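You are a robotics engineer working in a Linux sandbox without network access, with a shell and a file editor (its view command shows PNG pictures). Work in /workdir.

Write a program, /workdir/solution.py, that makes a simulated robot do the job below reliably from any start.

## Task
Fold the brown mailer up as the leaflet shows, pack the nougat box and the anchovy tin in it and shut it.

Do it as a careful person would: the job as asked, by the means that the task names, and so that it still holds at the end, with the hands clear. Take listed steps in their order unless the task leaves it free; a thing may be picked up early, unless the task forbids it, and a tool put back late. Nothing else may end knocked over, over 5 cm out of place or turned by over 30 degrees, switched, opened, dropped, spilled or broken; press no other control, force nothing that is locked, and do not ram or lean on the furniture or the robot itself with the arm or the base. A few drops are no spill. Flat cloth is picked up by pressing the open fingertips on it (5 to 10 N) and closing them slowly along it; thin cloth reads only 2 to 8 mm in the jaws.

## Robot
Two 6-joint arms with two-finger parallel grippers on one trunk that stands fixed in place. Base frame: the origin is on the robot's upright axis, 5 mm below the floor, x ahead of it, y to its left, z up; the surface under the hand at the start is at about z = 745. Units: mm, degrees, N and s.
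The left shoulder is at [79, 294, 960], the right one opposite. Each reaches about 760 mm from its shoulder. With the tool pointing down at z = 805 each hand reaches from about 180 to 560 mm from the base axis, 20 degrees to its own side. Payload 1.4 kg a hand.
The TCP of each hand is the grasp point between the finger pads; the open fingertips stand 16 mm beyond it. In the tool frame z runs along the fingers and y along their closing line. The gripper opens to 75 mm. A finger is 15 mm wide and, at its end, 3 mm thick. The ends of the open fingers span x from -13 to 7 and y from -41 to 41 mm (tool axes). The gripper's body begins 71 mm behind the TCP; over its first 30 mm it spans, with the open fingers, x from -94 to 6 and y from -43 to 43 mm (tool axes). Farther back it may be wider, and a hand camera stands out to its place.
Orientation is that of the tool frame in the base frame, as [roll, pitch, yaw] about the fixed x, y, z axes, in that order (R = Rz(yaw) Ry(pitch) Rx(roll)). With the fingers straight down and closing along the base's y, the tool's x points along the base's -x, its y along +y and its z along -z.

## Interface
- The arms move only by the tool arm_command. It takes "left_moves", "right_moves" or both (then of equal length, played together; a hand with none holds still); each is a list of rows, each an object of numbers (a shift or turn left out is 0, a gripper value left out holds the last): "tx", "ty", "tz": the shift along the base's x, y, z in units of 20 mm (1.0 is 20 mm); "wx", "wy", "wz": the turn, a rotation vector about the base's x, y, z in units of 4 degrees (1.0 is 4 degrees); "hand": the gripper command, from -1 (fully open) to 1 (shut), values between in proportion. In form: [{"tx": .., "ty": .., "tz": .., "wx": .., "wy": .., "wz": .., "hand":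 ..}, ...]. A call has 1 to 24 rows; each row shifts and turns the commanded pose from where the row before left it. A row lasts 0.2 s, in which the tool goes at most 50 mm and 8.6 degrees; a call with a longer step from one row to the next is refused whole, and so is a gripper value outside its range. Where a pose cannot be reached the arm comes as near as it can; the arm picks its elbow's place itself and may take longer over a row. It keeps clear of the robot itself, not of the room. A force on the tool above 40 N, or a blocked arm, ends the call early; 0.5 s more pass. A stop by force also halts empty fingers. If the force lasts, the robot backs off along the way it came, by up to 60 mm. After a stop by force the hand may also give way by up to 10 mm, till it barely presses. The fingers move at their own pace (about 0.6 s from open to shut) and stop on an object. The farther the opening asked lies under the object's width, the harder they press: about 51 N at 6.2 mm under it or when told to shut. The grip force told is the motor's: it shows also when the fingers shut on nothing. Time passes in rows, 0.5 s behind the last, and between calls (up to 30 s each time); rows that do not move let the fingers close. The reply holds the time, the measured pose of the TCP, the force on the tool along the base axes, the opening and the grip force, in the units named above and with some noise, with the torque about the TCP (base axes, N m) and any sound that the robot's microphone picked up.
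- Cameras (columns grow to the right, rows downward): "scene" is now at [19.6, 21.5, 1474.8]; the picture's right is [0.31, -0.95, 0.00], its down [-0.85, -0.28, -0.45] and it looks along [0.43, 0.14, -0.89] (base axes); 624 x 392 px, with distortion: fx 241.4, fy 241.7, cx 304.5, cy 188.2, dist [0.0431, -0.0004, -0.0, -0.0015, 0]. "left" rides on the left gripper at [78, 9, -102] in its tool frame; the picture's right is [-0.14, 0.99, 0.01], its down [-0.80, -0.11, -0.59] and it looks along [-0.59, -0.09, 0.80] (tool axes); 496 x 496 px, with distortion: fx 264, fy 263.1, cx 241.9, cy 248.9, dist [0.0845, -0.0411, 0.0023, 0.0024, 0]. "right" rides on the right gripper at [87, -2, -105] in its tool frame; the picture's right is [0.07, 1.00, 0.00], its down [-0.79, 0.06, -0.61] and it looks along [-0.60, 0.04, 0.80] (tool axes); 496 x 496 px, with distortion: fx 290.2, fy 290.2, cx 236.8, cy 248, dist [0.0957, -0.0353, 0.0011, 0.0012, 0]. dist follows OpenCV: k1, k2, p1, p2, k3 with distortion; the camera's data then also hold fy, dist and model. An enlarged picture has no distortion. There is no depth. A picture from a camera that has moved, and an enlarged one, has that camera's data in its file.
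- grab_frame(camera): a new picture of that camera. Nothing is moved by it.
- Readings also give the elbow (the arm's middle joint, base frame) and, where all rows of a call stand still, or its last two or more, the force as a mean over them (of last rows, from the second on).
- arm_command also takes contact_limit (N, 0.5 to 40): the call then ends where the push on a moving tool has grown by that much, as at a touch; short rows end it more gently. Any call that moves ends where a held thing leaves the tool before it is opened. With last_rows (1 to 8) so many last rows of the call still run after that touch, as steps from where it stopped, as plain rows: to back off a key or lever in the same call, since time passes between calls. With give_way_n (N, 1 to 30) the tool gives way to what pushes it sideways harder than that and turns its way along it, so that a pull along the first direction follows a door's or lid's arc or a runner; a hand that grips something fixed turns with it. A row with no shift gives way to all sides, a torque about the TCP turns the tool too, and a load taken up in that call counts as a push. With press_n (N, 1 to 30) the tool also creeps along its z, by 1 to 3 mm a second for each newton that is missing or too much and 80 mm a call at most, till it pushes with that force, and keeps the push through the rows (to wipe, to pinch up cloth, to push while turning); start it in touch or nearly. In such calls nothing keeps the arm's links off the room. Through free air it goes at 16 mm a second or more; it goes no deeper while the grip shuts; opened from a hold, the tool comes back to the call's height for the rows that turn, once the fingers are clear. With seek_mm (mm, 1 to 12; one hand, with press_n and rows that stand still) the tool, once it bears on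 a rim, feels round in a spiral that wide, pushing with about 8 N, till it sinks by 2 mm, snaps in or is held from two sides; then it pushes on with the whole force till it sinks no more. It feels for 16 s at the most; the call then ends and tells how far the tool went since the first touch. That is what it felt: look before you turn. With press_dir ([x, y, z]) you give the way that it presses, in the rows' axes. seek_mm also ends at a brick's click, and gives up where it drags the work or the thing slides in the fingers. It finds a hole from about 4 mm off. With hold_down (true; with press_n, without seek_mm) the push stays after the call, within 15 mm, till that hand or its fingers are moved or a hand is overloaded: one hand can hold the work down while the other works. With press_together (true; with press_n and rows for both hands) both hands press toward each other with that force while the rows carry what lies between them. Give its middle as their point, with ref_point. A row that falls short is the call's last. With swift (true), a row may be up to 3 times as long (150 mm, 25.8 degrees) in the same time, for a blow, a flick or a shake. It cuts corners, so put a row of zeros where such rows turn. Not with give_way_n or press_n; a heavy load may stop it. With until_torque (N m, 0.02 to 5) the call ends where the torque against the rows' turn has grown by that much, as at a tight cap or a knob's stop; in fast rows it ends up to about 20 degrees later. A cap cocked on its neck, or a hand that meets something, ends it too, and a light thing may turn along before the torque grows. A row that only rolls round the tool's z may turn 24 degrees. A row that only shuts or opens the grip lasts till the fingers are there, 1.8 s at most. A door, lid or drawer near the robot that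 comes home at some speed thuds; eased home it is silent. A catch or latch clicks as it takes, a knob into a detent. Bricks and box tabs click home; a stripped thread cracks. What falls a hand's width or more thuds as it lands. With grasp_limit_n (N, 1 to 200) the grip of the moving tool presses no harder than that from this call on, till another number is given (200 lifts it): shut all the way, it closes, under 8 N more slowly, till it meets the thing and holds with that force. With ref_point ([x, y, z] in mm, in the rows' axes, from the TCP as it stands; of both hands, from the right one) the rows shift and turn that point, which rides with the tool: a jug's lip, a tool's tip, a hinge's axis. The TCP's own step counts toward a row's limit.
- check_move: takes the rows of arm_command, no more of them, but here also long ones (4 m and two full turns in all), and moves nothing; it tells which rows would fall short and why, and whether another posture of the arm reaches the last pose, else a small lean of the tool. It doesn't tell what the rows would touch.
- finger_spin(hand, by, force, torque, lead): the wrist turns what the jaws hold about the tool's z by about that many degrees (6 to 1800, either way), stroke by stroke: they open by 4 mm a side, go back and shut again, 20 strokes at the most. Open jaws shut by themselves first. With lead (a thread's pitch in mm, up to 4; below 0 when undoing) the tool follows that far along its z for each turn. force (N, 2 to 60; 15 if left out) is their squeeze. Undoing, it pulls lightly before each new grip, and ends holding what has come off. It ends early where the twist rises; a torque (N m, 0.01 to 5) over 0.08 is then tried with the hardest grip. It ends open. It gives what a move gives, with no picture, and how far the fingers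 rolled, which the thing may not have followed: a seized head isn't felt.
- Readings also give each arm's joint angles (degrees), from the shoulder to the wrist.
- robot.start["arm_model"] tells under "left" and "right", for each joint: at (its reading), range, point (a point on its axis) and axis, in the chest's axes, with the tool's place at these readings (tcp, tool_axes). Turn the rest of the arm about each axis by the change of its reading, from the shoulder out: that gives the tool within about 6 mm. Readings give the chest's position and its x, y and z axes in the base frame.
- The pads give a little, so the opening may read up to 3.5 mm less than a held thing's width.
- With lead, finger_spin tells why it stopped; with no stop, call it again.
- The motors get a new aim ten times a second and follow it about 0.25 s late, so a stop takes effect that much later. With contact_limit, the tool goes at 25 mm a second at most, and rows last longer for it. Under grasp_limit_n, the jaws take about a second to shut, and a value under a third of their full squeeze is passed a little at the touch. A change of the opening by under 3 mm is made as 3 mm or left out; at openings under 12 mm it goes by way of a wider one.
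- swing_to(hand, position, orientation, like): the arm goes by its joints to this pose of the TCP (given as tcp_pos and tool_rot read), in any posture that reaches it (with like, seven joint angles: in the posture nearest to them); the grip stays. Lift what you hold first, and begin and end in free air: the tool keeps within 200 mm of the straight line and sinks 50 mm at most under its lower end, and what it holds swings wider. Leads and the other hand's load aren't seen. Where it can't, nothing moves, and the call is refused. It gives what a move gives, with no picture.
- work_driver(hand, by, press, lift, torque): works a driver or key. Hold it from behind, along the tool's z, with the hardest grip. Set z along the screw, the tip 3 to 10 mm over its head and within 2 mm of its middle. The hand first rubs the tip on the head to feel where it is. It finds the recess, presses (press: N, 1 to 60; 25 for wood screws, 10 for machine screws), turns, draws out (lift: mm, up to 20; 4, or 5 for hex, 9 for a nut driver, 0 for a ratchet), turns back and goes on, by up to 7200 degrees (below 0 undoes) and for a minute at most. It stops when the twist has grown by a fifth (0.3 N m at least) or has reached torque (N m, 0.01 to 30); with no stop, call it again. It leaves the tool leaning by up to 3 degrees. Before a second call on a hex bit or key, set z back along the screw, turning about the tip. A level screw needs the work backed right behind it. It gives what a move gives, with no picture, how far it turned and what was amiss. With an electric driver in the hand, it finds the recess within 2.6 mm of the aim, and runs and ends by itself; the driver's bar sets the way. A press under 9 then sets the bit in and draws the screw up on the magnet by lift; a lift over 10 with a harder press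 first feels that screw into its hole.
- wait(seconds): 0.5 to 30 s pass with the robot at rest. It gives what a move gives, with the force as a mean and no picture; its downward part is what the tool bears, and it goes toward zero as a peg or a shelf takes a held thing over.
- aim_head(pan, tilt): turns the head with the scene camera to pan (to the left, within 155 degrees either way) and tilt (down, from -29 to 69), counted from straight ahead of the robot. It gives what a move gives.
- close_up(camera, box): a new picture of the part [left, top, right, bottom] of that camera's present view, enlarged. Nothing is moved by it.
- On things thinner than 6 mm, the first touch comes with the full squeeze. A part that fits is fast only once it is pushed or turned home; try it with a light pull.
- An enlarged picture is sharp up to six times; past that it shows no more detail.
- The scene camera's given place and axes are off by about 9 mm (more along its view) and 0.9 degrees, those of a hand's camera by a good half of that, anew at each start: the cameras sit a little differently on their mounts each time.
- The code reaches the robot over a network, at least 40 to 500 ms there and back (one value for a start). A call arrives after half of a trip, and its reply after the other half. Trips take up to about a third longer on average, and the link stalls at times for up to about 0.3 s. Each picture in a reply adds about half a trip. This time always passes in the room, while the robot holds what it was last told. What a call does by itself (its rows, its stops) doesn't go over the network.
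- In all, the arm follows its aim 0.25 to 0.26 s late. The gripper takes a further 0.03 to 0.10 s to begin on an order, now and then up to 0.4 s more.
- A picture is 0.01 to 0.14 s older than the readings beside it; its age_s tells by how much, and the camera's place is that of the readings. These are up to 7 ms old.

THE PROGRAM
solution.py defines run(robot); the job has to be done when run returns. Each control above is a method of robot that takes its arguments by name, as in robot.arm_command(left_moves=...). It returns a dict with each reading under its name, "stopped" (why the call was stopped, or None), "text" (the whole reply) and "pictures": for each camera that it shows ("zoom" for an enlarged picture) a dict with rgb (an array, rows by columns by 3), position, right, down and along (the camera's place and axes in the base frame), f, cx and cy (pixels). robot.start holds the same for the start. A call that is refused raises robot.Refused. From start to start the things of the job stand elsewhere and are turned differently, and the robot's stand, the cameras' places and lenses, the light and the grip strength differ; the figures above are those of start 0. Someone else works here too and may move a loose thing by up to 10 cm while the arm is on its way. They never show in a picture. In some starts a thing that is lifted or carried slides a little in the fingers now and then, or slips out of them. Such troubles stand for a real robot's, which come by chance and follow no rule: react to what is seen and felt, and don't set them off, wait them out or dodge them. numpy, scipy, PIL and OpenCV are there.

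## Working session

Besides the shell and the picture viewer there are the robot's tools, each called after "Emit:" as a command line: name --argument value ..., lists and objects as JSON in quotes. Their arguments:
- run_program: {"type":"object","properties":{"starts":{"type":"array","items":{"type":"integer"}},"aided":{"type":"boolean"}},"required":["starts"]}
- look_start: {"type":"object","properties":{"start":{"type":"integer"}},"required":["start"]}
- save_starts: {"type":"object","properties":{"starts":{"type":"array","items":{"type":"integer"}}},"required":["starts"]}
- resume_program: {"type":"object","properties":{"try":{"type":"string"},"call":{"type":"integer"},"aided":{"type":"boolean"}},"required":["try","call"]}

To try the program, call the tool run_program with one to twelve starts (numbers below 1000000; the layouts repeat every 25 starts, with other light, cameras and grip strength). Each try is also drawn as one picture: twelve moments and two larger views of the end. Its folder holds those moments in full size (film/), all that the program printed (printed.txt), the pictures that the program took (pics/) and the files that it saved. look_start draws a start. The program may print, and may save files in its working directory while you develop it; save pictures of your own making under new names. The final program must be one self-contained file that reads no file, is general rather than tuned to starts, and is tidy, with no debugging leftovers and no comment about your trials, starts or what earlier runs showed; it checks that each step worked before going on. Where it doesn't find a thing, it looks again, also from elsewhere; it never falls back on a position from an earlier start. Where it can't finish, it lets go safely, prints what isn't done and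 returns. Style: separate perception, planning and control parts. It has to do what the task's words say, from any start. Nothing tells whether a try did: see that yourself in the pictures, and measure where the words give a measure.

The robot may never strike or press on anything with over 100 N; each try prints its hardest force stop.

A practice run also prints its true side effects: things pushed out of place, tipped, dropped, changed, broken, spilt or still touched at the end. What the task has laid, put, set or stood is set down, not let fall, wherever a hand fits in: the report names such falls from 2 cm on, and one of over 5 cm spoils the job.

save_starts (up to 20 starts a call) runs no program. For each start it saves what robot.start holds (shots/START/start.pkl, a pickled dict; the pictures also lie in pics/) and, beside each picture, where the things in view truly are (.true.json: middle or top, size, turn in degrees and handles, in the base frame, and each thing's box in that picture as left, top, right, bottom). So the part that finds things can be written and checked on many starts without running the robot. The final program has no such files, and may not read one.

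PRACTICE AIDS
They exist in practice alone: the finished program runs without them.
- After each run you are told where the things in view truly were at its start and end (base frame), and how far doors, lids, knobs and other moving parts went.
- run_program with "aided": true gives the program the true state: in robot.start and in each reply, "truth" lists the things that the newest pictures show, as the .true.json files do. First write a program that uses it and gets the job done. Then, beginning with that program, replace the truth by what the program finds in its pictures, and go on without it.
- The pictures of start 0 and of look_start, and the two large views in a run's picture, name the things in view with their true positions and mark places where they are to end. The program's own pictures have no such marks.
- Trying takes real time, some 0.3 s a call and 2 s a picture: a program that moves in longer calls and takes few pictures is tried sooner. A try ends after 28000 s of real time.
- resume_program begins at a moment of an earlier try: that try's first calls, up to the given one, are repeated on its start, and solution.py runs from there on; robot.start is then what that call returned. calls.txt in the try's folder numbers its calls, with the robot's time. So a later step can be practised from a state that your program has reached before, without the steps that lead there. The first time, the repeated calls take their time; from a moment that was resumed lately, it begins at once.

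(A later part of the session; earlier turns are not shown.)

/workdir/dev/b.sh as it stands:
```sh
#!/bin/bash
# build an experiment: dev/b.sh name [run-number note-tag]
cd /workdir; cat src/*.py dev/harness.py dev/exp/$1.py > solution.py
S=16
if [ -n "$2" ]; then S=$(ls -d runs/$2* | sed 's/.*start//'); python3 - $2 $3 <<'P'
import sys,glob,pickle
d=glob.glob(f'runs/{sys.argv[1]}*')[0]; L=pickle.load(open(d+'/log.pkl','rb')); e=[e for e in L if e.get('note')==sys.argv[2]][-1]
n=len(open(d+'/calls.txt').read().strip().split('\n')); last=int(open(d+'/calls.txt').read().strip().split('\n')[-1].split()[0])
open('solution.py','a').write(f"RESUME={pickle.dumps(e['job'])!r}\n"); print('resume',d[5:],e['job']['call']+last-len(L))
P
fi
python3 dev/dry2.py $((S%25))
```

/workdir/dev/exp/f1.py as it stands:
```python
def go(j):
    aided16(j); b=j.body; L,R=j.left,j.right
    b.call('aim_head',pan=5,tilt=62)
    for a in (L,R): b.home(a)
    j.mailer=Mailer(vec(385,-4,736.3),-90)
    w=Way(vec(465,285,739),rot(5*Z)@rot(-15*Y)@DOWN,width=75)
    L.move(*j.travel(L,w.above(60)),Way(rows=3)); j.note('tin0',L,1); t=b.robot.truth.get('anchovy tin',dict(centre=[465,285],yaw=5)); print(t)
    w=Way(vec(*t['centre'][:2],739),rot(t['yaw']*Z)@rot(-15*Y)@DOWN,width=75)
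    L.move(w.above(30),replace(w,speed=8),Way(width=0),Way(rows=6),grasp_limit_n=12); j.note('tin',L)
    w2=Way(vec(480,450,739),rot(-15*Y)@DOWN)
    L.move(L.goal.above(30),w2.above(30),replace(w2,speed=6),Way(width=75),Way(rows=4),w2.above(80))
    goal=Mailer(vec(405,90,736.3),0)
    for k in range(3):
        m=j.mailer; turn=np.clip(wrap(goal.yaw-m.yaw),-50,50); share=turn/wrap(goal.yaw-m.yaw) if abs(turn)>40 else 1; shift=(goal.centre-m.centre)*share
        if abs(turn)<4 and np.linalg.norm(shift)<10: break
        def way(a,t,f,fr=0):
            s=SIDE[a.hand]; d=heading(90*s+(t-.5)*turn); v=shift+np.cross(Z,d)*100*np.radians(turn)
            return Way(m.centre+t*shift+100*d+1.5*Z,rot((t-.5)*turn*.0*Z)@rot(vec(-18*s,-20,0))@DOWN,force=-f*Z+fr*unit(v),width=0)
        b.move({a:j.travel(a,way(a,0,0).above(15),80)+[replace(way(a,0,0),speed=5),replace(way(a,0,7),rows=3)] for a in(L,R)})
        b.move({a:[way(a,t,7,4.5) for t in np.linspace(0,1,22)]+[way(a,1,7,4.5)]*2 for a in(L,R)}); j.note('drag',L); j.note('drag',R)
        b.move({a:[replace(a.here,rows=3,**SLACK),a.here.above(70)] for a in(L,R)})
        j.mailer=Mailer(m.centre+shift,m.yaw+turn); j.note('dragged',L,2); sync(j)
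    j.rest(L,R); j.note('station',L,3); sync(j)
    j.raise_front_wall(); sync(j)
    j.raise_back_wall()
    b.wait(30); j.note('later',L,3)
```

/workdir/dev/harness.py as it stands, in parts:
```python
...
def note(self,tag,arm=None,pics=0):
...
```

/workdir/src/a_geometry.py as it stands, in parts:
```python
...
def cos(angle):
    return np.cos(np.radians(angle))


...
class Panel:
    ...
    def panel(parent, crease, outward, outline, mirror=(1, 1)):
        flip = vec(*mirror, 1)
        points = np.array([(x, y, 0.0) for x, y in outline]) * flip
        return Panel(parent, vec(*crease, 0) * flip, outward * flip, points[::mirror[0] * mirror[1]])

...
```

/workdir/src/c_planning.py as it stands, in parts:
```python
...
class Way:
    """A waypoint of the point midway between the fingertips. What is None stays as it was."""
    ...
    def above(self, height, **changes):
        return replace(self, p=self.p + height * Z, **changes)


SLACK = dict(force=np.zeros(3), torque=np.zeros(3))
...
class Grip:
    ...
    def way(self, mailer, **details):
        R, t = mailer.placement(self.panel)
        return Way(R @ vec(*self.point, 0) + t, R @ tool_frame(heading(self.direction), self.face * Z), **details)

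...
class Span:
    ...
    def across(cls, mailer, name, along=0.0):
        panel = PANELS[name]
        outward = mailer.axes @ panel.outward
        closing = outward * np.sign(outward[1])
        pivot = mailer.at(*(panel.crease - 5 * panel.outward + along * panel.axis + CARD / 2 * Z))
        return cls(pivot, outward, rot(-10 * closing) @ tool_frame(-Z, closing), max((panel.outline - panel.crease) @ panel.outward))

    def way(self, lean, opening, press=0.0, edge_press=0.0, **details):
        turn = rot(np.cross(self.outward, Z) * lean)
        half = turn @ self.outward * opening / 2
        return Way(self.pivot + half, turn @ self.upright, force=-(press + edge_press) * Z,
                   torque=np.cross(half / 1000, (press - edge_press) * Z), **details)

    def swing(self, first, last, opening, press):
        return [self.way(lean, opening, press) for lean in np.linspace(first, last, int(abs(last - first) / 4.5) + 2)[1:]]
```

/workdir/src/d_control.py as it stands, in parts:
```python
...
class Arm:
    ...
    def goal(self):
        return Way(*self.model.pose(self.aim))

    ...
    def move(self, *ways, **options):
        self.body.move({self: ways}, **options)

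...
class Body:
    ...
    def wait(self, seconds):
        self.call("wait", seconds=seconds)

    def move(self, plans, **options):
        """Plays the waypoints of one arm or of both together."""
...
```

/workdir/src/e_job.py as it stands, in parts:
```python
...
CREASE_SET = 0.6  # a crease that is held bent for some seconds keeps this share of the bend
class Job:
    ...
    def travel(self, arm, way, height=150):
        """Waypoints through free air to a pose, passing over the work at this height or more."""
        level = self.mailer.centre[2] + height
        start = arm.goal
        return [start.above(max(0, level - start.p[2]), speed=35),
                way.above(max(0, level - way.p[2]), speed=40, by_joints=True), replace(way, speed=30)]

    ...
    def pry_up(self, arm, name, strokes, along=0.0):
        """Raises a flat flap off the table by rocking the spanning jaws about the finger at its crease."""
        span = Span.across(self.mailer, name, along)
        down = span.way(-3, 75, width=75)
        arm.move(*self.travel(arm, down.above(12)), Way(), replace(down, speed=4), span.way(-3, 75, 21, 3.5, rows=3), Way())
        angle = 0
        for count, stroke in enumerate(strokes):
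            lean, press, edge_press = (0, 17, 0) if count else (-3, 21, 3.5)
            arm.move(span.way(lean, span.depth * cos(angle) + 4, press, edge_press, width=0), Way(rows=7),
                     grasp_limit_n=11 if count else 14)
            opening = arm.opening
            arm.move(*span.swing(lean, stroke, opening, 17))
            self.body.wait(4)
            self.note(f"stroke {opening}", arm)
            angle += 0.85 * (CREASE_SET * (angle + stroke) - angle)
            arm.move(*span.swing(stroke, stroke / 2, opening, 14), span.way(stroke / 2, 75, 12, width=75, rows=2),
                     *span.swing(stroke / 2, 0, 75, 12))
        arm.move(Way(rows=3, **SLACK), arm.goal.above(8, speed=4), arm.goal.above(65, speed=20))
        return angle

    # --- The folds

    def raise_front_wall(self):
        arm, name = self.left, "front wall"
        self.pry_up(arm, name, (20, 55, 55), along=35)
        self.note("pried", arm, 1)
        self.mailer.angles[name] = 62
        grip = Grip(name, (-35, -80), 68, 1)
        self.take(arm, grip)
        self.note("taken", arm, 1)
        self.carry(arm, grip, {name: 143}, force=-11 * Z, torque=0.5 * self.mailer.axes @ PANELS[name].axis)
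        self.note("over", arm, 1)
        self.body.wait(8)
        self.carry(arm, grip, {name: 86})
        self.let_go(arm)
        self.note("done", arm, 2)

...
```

Emit:
resume_program --try "025_start16" --call 23 --aided true

```text
start 16: the program ran to its end; ended at 110 s after 17 calls; force stops 0; side effects: none; picture: runs/028_start16/film.png
truly, at the start (base frame, mm): brown mailer middle [385.0, -4.0, 736.0], turned -90.0 degrees; nougat box middle [308.0, -323.0, 743.0], turned 109.0 degrees; brown mailer inside top [389.0, -4.0, 738.0], turned -90.0 degrees; anchovy tin middle [465.0, 285.0, 745.0], turned 5.0 degrees; brown mailer right wall top middle [386.0, -162.0, 736.0], turned to -0.0 degrees (shut 90.0, open 0.0); brown mailer right inner wall middle [386.0, -195.0, 736.0], turned to 0.0 degrees (shut 90.0, open 0.0); brown mailer right outer wall middle [385.0, -128.0, 736.0], turned to -0.0 degrees (shut 90.0, open 0.0); brown mailer right front ear middle [302.0, -118.0, 736.0], turned to -0.0 degrees (shut 90.0, open 0.0); brown mailer right back ear middle [468.0, -117.0, 736.0], turned to -0.0 degrees (shut 90.0, open 0.0); brown mailer front wall middle [300.0, -5.0, 736.0], turned to 0.0 degrees (shut 90.0, open 0.0); brown mailer back wall middle [469.0, -4.0, 736.0], turned to -0.0 degrees (shut 90.0, open 0.0); brown mailer right lid wing middle [553.0, -108.0, 736.0], turned to 0.0 degrees (shut 90.0, open 0.0); steel barrel middle [381.0, 660.0, 782.0], turned -66.0 degrees; brown mailer lid middle [552.0, -3.0, 736.0], turned to -0.0 degrees (shut 90.0, open 0.0); mailer leaflet middle [501.0, -462.0, 867.0], turned -118.0 degrees; brown mailer left front ear middle [301.0, 109.0, 736.0], turned to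 -0.0 degrees (shut 90.0, open 0.0)
truly, at the end (base frame, mm): brown mailer middle [388.0, 94.0, 736.0], turned -9.0 degrees; nougat box middle [308.0, -323.0, 743.0], turned 109.0 degrees; brown mailer inside top [389.0, 98.0, 738.0], turned -9.0 degrees; anchovy tin middle [476.0, 449.0, 745.0], turned 0.0 degrees; brown mailer front wall middle [376.0, 11.0, 738.0], turned to 4.0 degrees (shut 90.0, open 0.0); brown mailer left front ear middle [263.0, 29.0, 738.0], turned to 0.0 degrees (shut 90.0, open 0.0); brown mailer left outer wall middle [266.0, 113.0, 736.0], turned to 0.0 degrees (shut 90.0, open 0.0); brown mailer left wall top middle [232.0, 118.0, 736.0], turned to 0.0 degrees (shut 90.0, open 0.0); brown mailer right front ear middle [488.0, -5.0, 738.0], turned to 0.0 degrees (shut 90.0, open 0.0); brown mailer back wall middle [401.0, 178.0, 736.0], turned to -0.0 degrees (shut 90.0, open 0.0); brown mailer left inner wall middle [199.0, 123.0, 736.0], turned to -0.0 degrees (shut 90.0, open 0.0); brown mailer left back ear middle [289.0, 193.0, 736.0], turned to 0.0 degrees (shut 90.0, open 0.0); brown mailer right outer wall middle [511.0, 75.0, 736.0], turned to 0.1 degrees (shut 90.0, open 0.0); brown mailer right wall top middle [544.0, 70.0, 736.0], turned to 0.0 degrees (shut 90.0, open 0.0); brown mailer right back ear middle [513.0, 159.0, 736.0], turned to 0.1 degrees (shut 90.0, open 0.0); brown mailer right inner wall middle [577.0, 65.0, 736.0], turned to 0.0 degrees (shut 90.0, open 0.0)
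truly, parts that move: brown mailer right wall top turns from 90 (shut) to 0 (open) degrees: -0 at the start, -0 to -0 on the way, 0 at the end; brown mailer right inner wall turns from 90 (shut) to 0 (open) degrees: 0 at the start, 0 to 0 on the way, 0 at the end; brown mailer right outer wall turns from 90 (shut) to 0 (open) degrees: -0 at the start, -0 to 0.1 on the way, 0.1 at the end; brown mailer right front ear turns from 90 (shut) to 0 (open) degrees: -0 at the start, -0 to -0 on the way, 0 at the end; brown mailer right back ear turns from 90 (shut) to 0 (open) degrees: -0 at the start, -0 to 0.1 on the way, 0.1 at the end; brown mailer front wall turns from 90 (shut) to 0 (open) degrees: 0 at the start, 0 to 4.2 on the way, 4 at the end; brown mailer back wall turns from 90 (shut) to 0 (open) degrees: -0 at the start, -0.1 to -0 on the way, -0 at the end; brown mailer right lid wing turns from 90 (shut) to 0 (open) degrees: 0 at the start, 0 to 0 on the way, 0 at the end
```

```bash
cd /workdir; cat $(ls -d runs/*|tail -1)/out.txt | cut -c1-220
```

```text
stroke 60.8 #5 t71 l e[-6.9 12.9 -10.7][2.2 0.7 -0.2] F[0.  0. -17.] w0.0
stroke 57.7 #9 t84 l e[-6.8 11.3 -26.6][5.4 1.1 1.5] F[0.  0. -17.] w0.0
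stroke 57.4 #13 t98 l e[1.9 11.3 -26.2][5.3 -0.7 2.3] F[0.  0. -17.] w0.0
pried #15 t104 l e[3.1 -4.  1.7][-1.1 -0.6 -0. ] F[0. 0. 0.] w75.0 | [388.0, 94.0, 736.0] -9.0 fw=4
EXC Trouble('the jaws missed the front wall') ['go:j.raise_front_wall(); sync(j)', 'raise_front_wall:self.take(arm, grip)', 'take:raise Trouble(f"the jaws missed the {grip.panel}")']
```

```bash
cd /workdir; python3 - <<'E'
s=open('src/e_job.py').read()
s=s.replace("(20, 55, 55)","(10, 32, 55, 55)")
s=s.replace("(0, 17, 0) if count else (-3, 21, 3.5)","(0, 17, 0) if angle > 10 else (-3, 20, 3)").replace("grasp_limit_n=11 if count else 14","grasp_limit_n=12")
s=s.replace("*span.swing(lean, stroke, opening, 17)","*span.swing(lean, stroke, opening, 17, 4.5 if angle > 10 else 2.5)").replace('self.note(f"stroke {opening}", arm)','self.note(f"stroke {opening}", arm, 1)')
open('src/e_job.py','w').write(s)
s=open('src/c_planning.py').read()
s=s.replace("opening, press):","opening, press, step=4.5):").replace("/ 4.5) + 2","/ step) + 2")
open('src/c_planning.py','w').write(s)
E
dev/b.sh f3 025 station
```

```text
resume 025_start16 23
dry done
```

Emit:
resume_program --try "025_start16" --call 23 --aided true

```text
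start 16: the program ran to its end; ended at 123 s after 25 calls; force stops 0; side effects: none; picture: runs/029_start16/film.png
truly, at the start (base frame, mm): brown mailer middle [385.0, -4.0, 736.0], turned -90.0 degrees; nougat box middle [308.0, -323.0, 743.0], turned 109.0 degrees; brown mailer inside top [389.0, -4.0, 738.0], turned -90.0 degrees; anchovy tin middle [465.0, 285.0, 745.0], turned 5.0 degrees; brown mailer right wall top middle [386.0, -162.0, 736.0], turned to -0.0 degrees (shut 90.0, open 0.0); brown mailer right inner wall middle [386.0, -195.0, 736.0], turned to 0.0 degrees (shut 90.0, open 0.0); brown mailer right outer wall middle [385.0, -128.0, 736.0], turned to -0.0 degrees (shut 90.0, open 0.0); brown mailer right front ear middle [302.0, -118.0, 736.0], turned to -0.0 degrees (shut 90.0, open 0.0); brown mailer right back ear middle [468.0, -117.0, 736.0], turned to -0.0 degrees (shut 90.0, open 0.0); brown mailer front wall middle [300.0, -5.0, 736.0], turned to 0.0 degrees (shut 90.0, open 0.0); brown mailer back wall middle [469.0, -4.0, 736.0], turned to -0.0 degrees (shut 90.0, open 0.0); brown mailer right lid wing middle [553.0, -108.0, 736.0], turned to 0.0 degrees (shut 90.0, open 0.0); steel barrel middle [381.0, 660.0, 782.0], turned -66.0 degrees; brown mailer lid middle [552.0, -3.0, 736.0], turned to -0.0 degrees (shut 90.0, open 0.0); mailer leaflet middle [501.0, -462.0, 867.0], turned -118.0 degrees; brown mailer left front ear middle [301.0, 109.0, 736.0], turned to -0.0 degrees (shut 90.0, open 0.0)
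truly, at the end (base frame, mm): brown mailer middle [395.0, 91.0, 736.0], turned -12.0 degrees; nougat box middle [308.0, -323.0, 743.0], turned 109.0 degrees; brown mailer inside top [395.0, 95.0, 738.0], turned -12.0 degrees; anchovy tin middle [476.0, 449.0, 745.0], turned 0.0 degrees; brown mailer front wall middle [377.0, 9.0, 742.0], turned to 12.3 degrees (shut 90.0, open 0.0); brown mailer left front ear middle [266.0, 34.0, 742.0], turned to 0.1 degrees (shut 90.0, open 0.0); brown mailer left outer wall middle [273.0, 117.0, 736.0], turned to 0.5 degrees (shut 90.0, open 0.0); brown mailer left wall top middle [240.0, 124.0, 737.0], turned to 0.0 degrees (shut 90.0, open 0.0); brown mailer right front ear middle [489.0, -13.0, 742.0], turned to 0.0 degrees (shut 90.0, open 0.0); brown mailer back wall middle [412.0, 174.0, 736.0], turned to -0.3 degrees (shut 90.0, open 0.0); brown mailer left inner wall middle [208.0, 130.0, 737.0], turned to -0.0 degrees (shut 90.0, open 0.0); brown mailer left back ear middle [300.0, 196.0, 736.0], turned to 0.0 degrees (shut 90.0, open 0.0); brown mailer right outer wall middle [516.0, 66.0, 736.0], turned to 0.4 degrees (shut 90.0, open 0.0); brown mailer right wall top middle [549.0, 59.0, 737.0], turned to 0.0 degrees (shut 90.0, open 0.0); brown mailer right back ear middle [523.0, 149.0, 736.0], turned to 0.1 degrees (shut 90.0, open 0.0); brown mailer lid middle [429.0, 255.0, 736.0], turned to 0.2 degrees (shut 90.0, open 0.0)
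truly, parts that move: brown mailer right wall top turns from 90 (shut) to 0 (open) degrees: -0 at the start, -0 to -0 on the way, 0 at the end; brown mailer right inner wall turns from 90 (shut) to 0 (open) degrees: 0 at the start, 0 to 0 on the way, 0 at the end; brown mailer right outer wall turns from 90 (shut) to 0 (open) degrees: -0 at the start, -0 to 1.7 on the way, 0.4 at the end; brown mailer right front ear turns from 90 (shut) to 0 (open) degrees: -0 at the start, -0 to -0 on the way, 0 at the end; brown mailer right back ear turns from 90 (shut) to 0 (open) degrees: -0 at the start, -0 to 0.1 on the way, 0.1 at the end; brown mailer front wall turns from 90 (shut) to 0 (open) degrees: 0 at the start, 0 to 34.4 on the way, 12.3 at the end; brown mailer back wall turns from 90 (shut) to 0 (open) degrees: -0 at the start, -0.6 to -0 on the way, -0.3 at the end; brown mailer right lid wing turns from 90 (shut) to 0 (open) degrees: 0 at the start, 0 to 0 on the way, 0 at the end
```

```bash
cd /workdir; cat $(ls -d runs/*|tail -1)/out.txt | cut -c1-220
```

```text
stroke 60.8 #5 t71 l e[-6.2 -3.2 -0.4][-0.5 0.9 -0.2] F[0.  0. -17.] w59.9 | [392.0, 91.0, 736.0] -9.0 fw=13
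stroke 59.4 #10 t84 l e[-6.5 -2.9 -1.6][0.2 0.6 0.1] F[0.  0. -17.] w56.6 | [393.0, 91.0, 736.0] -9.0 fw=34
stroke 42.8 #15 t96 l e[-5.8  5.1 -19.5][3.8 1. 0.8] F[0.  0. -17.] w0.0 | [393.0, 91.0, 736.0] -11.0 fw=10
stroke 39.2 #20 t110 l e[-6.6  6.5 -19. ][3.5 0.7 0.5] F[0.  0. -17.] w0.0 | [393.0, 87.0, 736.0] -12.0 fw=12
pried #23 t117 l e[4. -4.  1.5][-1.2 -0.6 0.1] F[0. 0. 0.] w74.5 | [394.0, 90.0, 736.0] -12.0 fw=12
EXC Trouble('the jaws missed the front wall') ['go:j.raise_front_wall(); sync(j)', 'raise_front_wall:self.take(arm, grip)', 'take:raise Trouble(f"the jaws missed the {grip.panel}")']
```

```bash
cd /workdir; python3 - <<'E'
s=open('src/e_job.py').read()
a=s.index("        arm.move(*self.travel(arm, down.above(12))"); b=s.index("    # --- The folds")
s=s[:a]+'''        arm.move(*self.travel(arm, down.above(12)), Way(), replace(down, speed=4), span.way(-3, 75, 22, 3, rows=3), Way())
        angle = 0
        for count, stroke in enumerate(strokes):
            lean, press, edge_press, grip = (-1, 24, 0, 8) if count else (-3, 22, 3, 11)
            arm.move(span.way(lean, span.depth * cos(angle) + 4, press, edge_press, width=0), Way(rows=8), grasp_limit_n=grip)
            opening = arm.opening
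            arm.move(*span.swing(lean, stroke, opening, 24, 4.5 if count else 2.5))
            self.body.wait(4)
            self.note(f"stroke {opening} {self.body.readings['left_ft_force']}", arm, 1)
            angle += 0.85 * (CREASE_SET * (angle + stroke) - angle)
            arm.move(*span.swing(stroke, stroke / 2, opening, 18), span.way(stroke / 2, 72, 16, width=72, rows=2),
                     *span.swing(stroke / 2, 0, 72, 16))
        arm.move(Way(rows=3, **SLACK), arm.goal.above(8, speed=4), arm.goal.above(65, speed=20))
        return angle

'''+s[b:]
open('src/e_job.py','w').write(s)
s=open('src/c_planning.py').read()
s=s.replace("panel.crease - 5 * panel.outward","panel.crease - 7 * panel.outward")
open('src/c_planning.py','w').write(s)
E
dev/b.sh f3 025 station
```

```text
resume 025_start16 23
dry done
```

Emit:
resume_program --try "025_start16" --call 23 --aided true

```text
start 16: the program ran to its end; ended at 121 s after 25 calls; force stops 0; side effects: none; picture: runs/030_start16/film.png
truly, at the start (base frame, mm): brown mailer middle [385.0, -4.0, 736.0], turned -90.0 degrees; nougat box middle [308.0, -323.0, 743.0], turned 109.0 degrees; brown mailer inside top [389.0, -4.0, 738.0], turned -90.0 degrees; anchovy tin middle [465.0, 285.0, 745.0], turned 5.0 degrees; brown mailer right wall top middle [386.0, -162.0, 736.0], turned to -0.0 degrees (shut 90.0, open 0.0); brown mailer right inner wall middle [386.0, -195.0, 736.0], turned to 0.0 degrees (shut 90.0, open 0.0); brown mailer right outer wall middle [385.0, -128.0, 736.0], turned to -0.0 degrees (shut 90.0, open 0.0); brown mailer right front ear middle [302.0, -118.0, 736.0], turned to -0.0 degrees (shut 90.0, open 0.0); brown mailer right back ear middle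 [468.0, -117.0, 736.0], turned to -0.0 degrees (shut 90.0, open 0.0); brown mailer front wall middle [300.0, -5.0, 736.0], turned to 0.0 degrees (shut 90.0, open 0.0); brown mailer back wall middle [469.0, -4.0, 736.0], turned to -0.0 degrees (shut 90.0, open 0.0); brown mailer right lid wing middle [553.0, -108.0, 736.0], turned to 0.0 degrees (shut 90.0, open 0.0); steel barrel middle [381.0, 660.0, 782.0], turned -66.0 degrees; brown mailer lid middle [552.0, -3.0, 736.0], turned to -0.0 degrees (shut 90.0, open 0.0); mailer leaflet middle [501.0, -462.0, 867.0], turned -118.0 degrees; brown mailer left front ear middle [301.0, 109.0, 736.0], turned to -0.0 degrees (shut 90.0, open 0.0)
truly, at the end (base frame, mm): brown mailer middle [392.0, 88.0, 736.0], turned -9.0 degrees; nougat box middle [308.0, -323.0, 743.0], turned 109.0 degrees; brown mailer inside top [393.0, 92.0, 738.0], turned -9.0 degrees; anchovy tin middle [476.0, 449.0, 745.0], turned 0.0 degrees; brown mailer front wall middle [379.0, 5.0, 736.0], turned to 0.1 degrees (shut 90.0, open 0.0); brown mailer left front ear middle [267.0, 24.0, 736.0], turned to 0.0 degrees (shut 90.0, open 0.0); brown mailer left outer wall middle [270.0, 108.0, 736.0], turned to 0.0 degrees (shut 90.0, open 0.0); brown mailer left wall top middle [236.0, 113.0, 736.0], turned to 0.0 degrees (shut 90.0, open 0.0); brown mailer right front ear middle [491.0, -12.0, 736.0], turned to 0.0 degrees (shut 90.0, open 0.0); brown mailer back wall middle [406.0, 171.0, 736.0], turned to 0.0 degrees (shut 90.0, open 0.0); brown mailer left inner wall middle [204.0, 119.0, 736.0], turned to -0.0 degrees (shut 90.0, open 0.0); brown mailer left back ear middle [293.0, 188.0, 736.0], turned to 0.0 degrees (shut 90.0, open 0.0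); brown mailer right outer wall middle [515.0, 68.0, 736.0], turned to 0.0 degrees (shut 90.0, open 0.0); brown mailer right wall top middle [548.0, 63.0, 736.0], turned to 0.0 degrees (shut 90.0, open 0.0); brown mailer right back ear middle [518.0, 152.0, 736.0], turned to 0.1 degrees (shut 90.0, open 0.0); brown mailer lid middle [419.0, 253.0, 736.0], turned to -0.0 degrees (shut 90.0, open 0.0)
truly, parts that move: brown mailer right wall top turns from 90 (shut) to 0 (open) degrees: -0 at the start, -0 to -0 on the way, 0 at the end; brown mailer right inner wall turns from 90 (shut) to 0 (open) degrees: 0 at the start, 0 to 0 on the way, -0 at the end; brown mailer right outer wall turns from 90 (shut) to 0 (open) degrees: -0 at the start, -0 to -0 on the way, 0 at the end; brown mailer right front ear turns from 90 (shut) to 0 (open) degrees: -0 at the start, -0 to -0 on the way, 0 at the end; brown mailer right back ear turns from 90 (shut) to 0 (open) degrees: -0 at the start, -0 to 0.1 on the way, 0.1 at the end; brown mailer front wall turns from 90 (shut) to 0 (open) degrees: 0 at the start, 0 to 13.7 on the way, 0.1 at the end; brown mailer back wall turns from 90 (shut) to 0 (open) degrees: -0 at the start, -0 to -0 on the way, 0 at the end; brown mailer right lid wing turns from 90 (shut) to 0 (open) degrees: 0 at the start, 0 to 0 on the way, 0 at the end
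```

```bash
cd /workdir; cat $(ls -d runs/*|tail -1)/out.txt | cut -c1-220
```

```text
stroke 63.8 [1.0, -2.7, 20.8] #5 t71 l e[-7.5 -1.1 -1.1][-0.3 1.2 -0.2] F[0.  0. -24.] w63.3 | [392.0, 91.0, 736.0] -9.0 fw=14
stroke 61.6 [1.9, -0.2, 11.6] #10 t82 l e[-6.7 20.2 -17.9][4.6 0.1 0.5] F[0.  0. -24.] w0.0 | [391.0, 88.0, 736.0] -9.0 
stroke 45.1 [1.1, -4.1, 17.3] #15 t95 l e[-9.9  7. -23.1][4.4 2. 0.9] F[0.  0. -24.] w0.0 | [391.0, 87.0, 736.0] -9.0 
stroke 36.7 [1.1, -6.0, 18.8] #20 t109 l e[-10.4  3.6 -20. ][3.4 1.5 0.4] F[0.  0. -24.] w0.0 | [391.0, 87.0, 736.0] -9.0 
pried #23 t115 l e[2.6 -7.3 0.3][-1.1 -0.8 0.3] F[0. 0. 0.] w72.2 | [392.0, 88.0, 736.0] -9.0 
EXC Trouble('the jaws missed the front wall') ['go:j.raise_front_wall(); sync(j)', 'raise_front_wall:self.take(arm, grip)', 'take:raise Trouble(f"the jaws missed the {grip.panel}")']
```

```bash
cd /workdir && ls && ls src dev dev/exp runs | head -100 && cat src/a_geometry.py
```

```text
dev
pics
runs
shots
solution.py
src
start0
dev:
all0.png
all1.png
an1.py
an2.py
an3.py
an4.py
an5.py
an6.py
an7.py
b.sh
base0.py
blank.png
cal.pkl
calls.py
ctl0.py
dry.py
dry2.py
exp
flat0.py
geo.py
harness.py
kin0.py
leaf.png
m.png
mont.py
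rect.py
summ.py
top.py
top2.py

dev/exp:
e1.py
e10.py
e11.py
e12.py
e2.py
e3.py
e4.py
e5.py
e6.py
e7.py
e8.py
e9.py
f1.py
f2.py
f3.py

runs:
003_start1
004_start12
005_start0
005_start12
005_start16
006_start16
007_start16
008_start16
009_start16
010_start16
011_start16
012_start16
013_start12
013_start3
014_start16
015_start16
016_start16
017_start16
018_start16
019_start16
020_start16
021_start16
022_start16
023_start16
024_start16
025_start16
026_start16
027_start16
028_start16
029_start16
030_start16

src:
a_geometry.py
c_planning.py
d_control.py
e_job.py
"""Folds the brown mailer, packs the nougat box and the anchovy tin in it and shuts it.

Lengths are in mm, angles in degrees, forces in N and torques in N m.
The parts are: geometry and models, perception, planning, control, and the job itself.
"""
from dataclasses import dataclass, field, replace

import cv2
import numpy as np
from scipy import ndimage
from scipy.optimize import least_squares
from scipy.spatial.transform import Rotation

# ======================================================================================
# Geometry and models
# ======================================================================================

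X, Y, Z = np.eye(3)
DOWN = np.diag([-1.0, 1.0, -1.0])
SIDE = {"left": 1, "right": -1}


def vec(*values):
    return np.array(values, float)


def unit(v):
    return np.asarray(v, float) / np.linalg.norm(v)


def sin(angle):
    return np.sin(np.radians(angle))


def cos(angle):
    return np.cos(np.radians(angle))


def atan2(y, x):
    return np.degrees(np.arctan2(y, x))


def wrap(angle, period=360):
    return (angle + period / 2) % period - period / 2


def heading(angle):
    return vec(cos(angle), sin(angle), 0)


def rot(vector):
    """The rotation matrix of a rotation vector."""
    return cv2.Rodrigues(np.radians(np.asarray(vector, float)))[0]


def rotvec(matrix):
    return np.degrees(Rotation.from_matrix(matrix).as_rotvec())


def tool_frame(along, closing):
    """The tool's axes for fingers that point along one direction and close along another."""
    return np.column_stack([np.cross(closing, along), closing, along])


# --- The arm: yaw, shoulder, elbow, wrist pitch, wrist swing, roll.

JOINT_LOW = vec(-140, -88, 20, -88, -88, -118)
JOINT_HIGH = vec(140, 118, 175, 88, 88, 118)
JOINT_STIFFNESS = vec(80, 80, 80, 10, 10, 10)  # N m per radian
JOINT_FRICTION = vec(0.36, 1.2, 0.85, 0.65, 0.65, 0.53)  # how far a joint trails its command
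JOINT_SAG = vec(0, 0.2, 0.2, 0, 0, 0)
FINGERTIP = vec(0, 0, 16)  # from the TCP, in tool axes


def shoulder(hand):
    return vec(60, 300 * SIDE[hand], 960)


def arm_chain(hand, q):
    """The TCP's place and axes, and each joint's place and axis."""
    links = ((Z, 0, vec(20, 0, 0)), (Y, 0, vec(0, 0, 264)), (Y, -90, vec(245, 0, 60)),
             (Y, -90, vec(0, 0, -74)), (X, 0, vec(0, 0, 0)), (Z, 0, vec(-44, 0, -166.3)))
    p, R, joints = shoulder(hand), np.eye(3), []
    for angle, (axis, zero, link) in zip(q, links):
        joints.append((p, R @ axis))
        R = R @ rot(axis * (angle + zero))
        p = p + R @ link
    return p, R @ DOWN, joints


def forward(hand, q):
    return arm_chain(hand, q)[:2]


def inverse(hand, p, R):
    wrist = p - R @ vec(44, 0, 166.3) - shoulder(hand)
    yaw = atan2(wrist[1], wrist[0])
    back = rot(-yaw * Z)
    m = back @ R @ DOWN
    pitch, roll = atan2(m[0, 2], m[2, 2]), atan2(m[1, 0], m[1, 1])
    swing = atan2(-m[1, 2], np.hypot(m[1, 0], m[1, 1]))
    out, _, up = back @ wrist + rot(pitch * Y) @ vec(0, 0, 74) - vec(20, 0, 0)
    upper, fore = 264, np.hypot(245, 60)
    bend = np.degrees(np.arccos(np.clip((out**2 + up**2 - upper**2 - fore**2) / (2 * upper * fore), -1, 1)))
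    lift = atan2(out, up) - atan2(fore * sin(bend), upper + fore * cos(bend))
    elbow = bend + atan2(60, 245)
    return vec(yaw, lift, elbow, pitch + 180 - lift - elbow, swing, roll)


def jacobian(hand, q):
    """Its transpose turns a force and torque at the fingertips into joint torques."""
    p, R, joints = arm_chain(hand, q)
    tip = p + R @ FINGERTIP
    return np.array([np.r_[np.cross(axis, tip - at) / 1000, axis] for at, axis in joints]).T


@dataclass
class ArmModel:
    """Where the fingertips truly are for given motor readings."""
    hand: str
    offsets: np.ndarray = field(default_factory=lambda: np.zeros(6))
    shift: np.ndarray = field(default_factory=lambda: np.zeros(3))
    flex: np.ndarray = field(default_factory=lambda: np.zeros(4))

    def joint_error(self, q):
        pitch = q[1] + q[2] + q[3]
        wrist = sin(pitch) * (74 + 90 * cos(q[4]))
        fore = 479 * sin(q[1] + q[2] - 13.8) + wrist
        weight = vec((792 * sin(q[1]) + fore) / 1000, fore / 500, wrist / 160, cos(pitch) * sin(q[4]))
        return self.offsets + np.r_[0, self.flex * weight, 0]

    def pose(self, q):
        p, R = forward(self.hand, q + self.joint_error(q))
        return p + self.shift + R @ FINGERTIP, R

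    def joints(self, p, R, margin=1.5):
        """The readings that put the fingertips there, or None if that is out of reach."""
        true = inverse(self.hand, p - self.shift - R @ FINGERTIP, R)
        q = true - self.offsets
        for _ in range(2):
            q = true - self.joint_error(q)
        within = np.all(q > JOINT_LOW + margin) and np.all(q < JOINT_HIGH - margin)
        return q if within and np.linalg.norm(self.pose(q)[0] - p) < 1 else None


# --- The mailer. In the flat blank x runs along the box and y toward the lid.

CARD = 3.0


@dataclass
class Panel:
    parent: str
    crease: np.ndarray  # a point on the crease that joins it to its parent
    outward: np.ndarray
    outline: np.ndarray

    @property
    def axis(self):
        return np.cross(self.outward, Z)


def mailer_panels():
    def panel(parent, crease, outward, outline, mirror=(1, 1)):
        flip = vec(*mirror, 1)
        points = np.array([(x, y, 0.0) for x, y in outline]) * flip
        return Panel(parent, vec(*crease, 0) * flip, outward * flip, points[::mirror[0] * mirror[1]])

    def both_x(half):
        return half + [(-x, y) for x, y in reversed(half) if x]

    def both_y(half):
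        return half + [(x, -y) for x, y in reversed(half)]

    notch = [(11 * cos(a), 115 - 11 * sin(a)) for a in (0, 30, 60, 90)]
    corner = [(53.1 + 24 * cos(a), 250.3 + 24 * sin(a)) for a in (0, 22.5, 45, 67.5, 90)]
    ear = [(90, 57.2), (136, 57.2), (139, 61), (139, 97.3), (115, 111.1), (90, 113.2)]
    wing = [(81.7, 117.9), (89.7, 119.2), (96, 121.8), (107, 128.8), (116, 137.7), (124, 147.9),
            (133.2, 162), (133.2, 195.1), (81.7, 212.5)]
    inner = both_y([(161, -51), (219, -48.3), (219, -38.5), (221.7, -37.2), (221.7, -20), (219, -18.2)])
    panels = {
        "base": panel(None, (0, 0), Y, both_x([(93.2, -54), (93.2, 54)])),
        "front wall": panel("base", (0, 54), Y, both_x([(90, 54), (90, 115)] + notch), (1, -1)),
        "back wall": panel("base", (0, 54), Y, both_x([(90, 54), (90, 115)])),
        "lid": panel("back wall", (0, 115), Y, both_x([(81.7, 115), (81.7, 219.7)])),
        "tuck": panel("lid", (0, 219.7), Y, both_x([(77.1, 219.7)] + corner)),
    }
    for side in SIDE:
        mirror = (-SIDE[side], 1)
        panels.update({
            f"{side} front ear": panel("front wall", (90, 85), X, ear, (mirror[0], -1)),
            f"{side} back ear": panel("back wall", (90, 85), X, ear, mirror),
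            f"{side} outer wall": panel("base", (93.2, 0), X, both_y([(93.2, -55.3), (154.3, -55.3)]), mirror),
            f"{side} wall top": panel(f"{side} outer wall", (154.3, 0), X, both_y([(154.3, -51.2), (161, -51)]), mirror),
            f"{side} inner wall": panel(f"{side} wall top", (161, 0), X, inner, mirror),
            f"{side} lid wing": panel("lid", (81.7, 165), X, wing, mirror),
        })
    return panels


PANELS = mailer_panels()


@dataclass
class Mailer:
    """The middle of the base panel, its turn on the table and the angle of every crease."""
    centre: np.ndarray
    yaw: float
    angles: dict = field(default_factory=lambda: dict.fromkeys(PANELS, 0.0))

    @property
    def axes(self):
        return rot(self.yaw * Z)

    def at(self, *point):
        return self.centre + self.axes @ point

    def folded(self, angles):
        return replace(self, angles={**self.angles, **angles})

    def placement(self, name):
        """The turn and shift that take a panel from the flat blank to where it is."""
        panel = PANELS[name]
        if panel.parent is None:
            return self.axes, self.centre
        R, t = self.placement(panel.parent)
        turned = R @ rot(panel.axis * self.angles[name])
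        return turned, t + (R - turned) @ panel.crease

    def outline(self, name):
        R, t = self.placement(name)
        return PANELS[name].outline @ R.T + t
```

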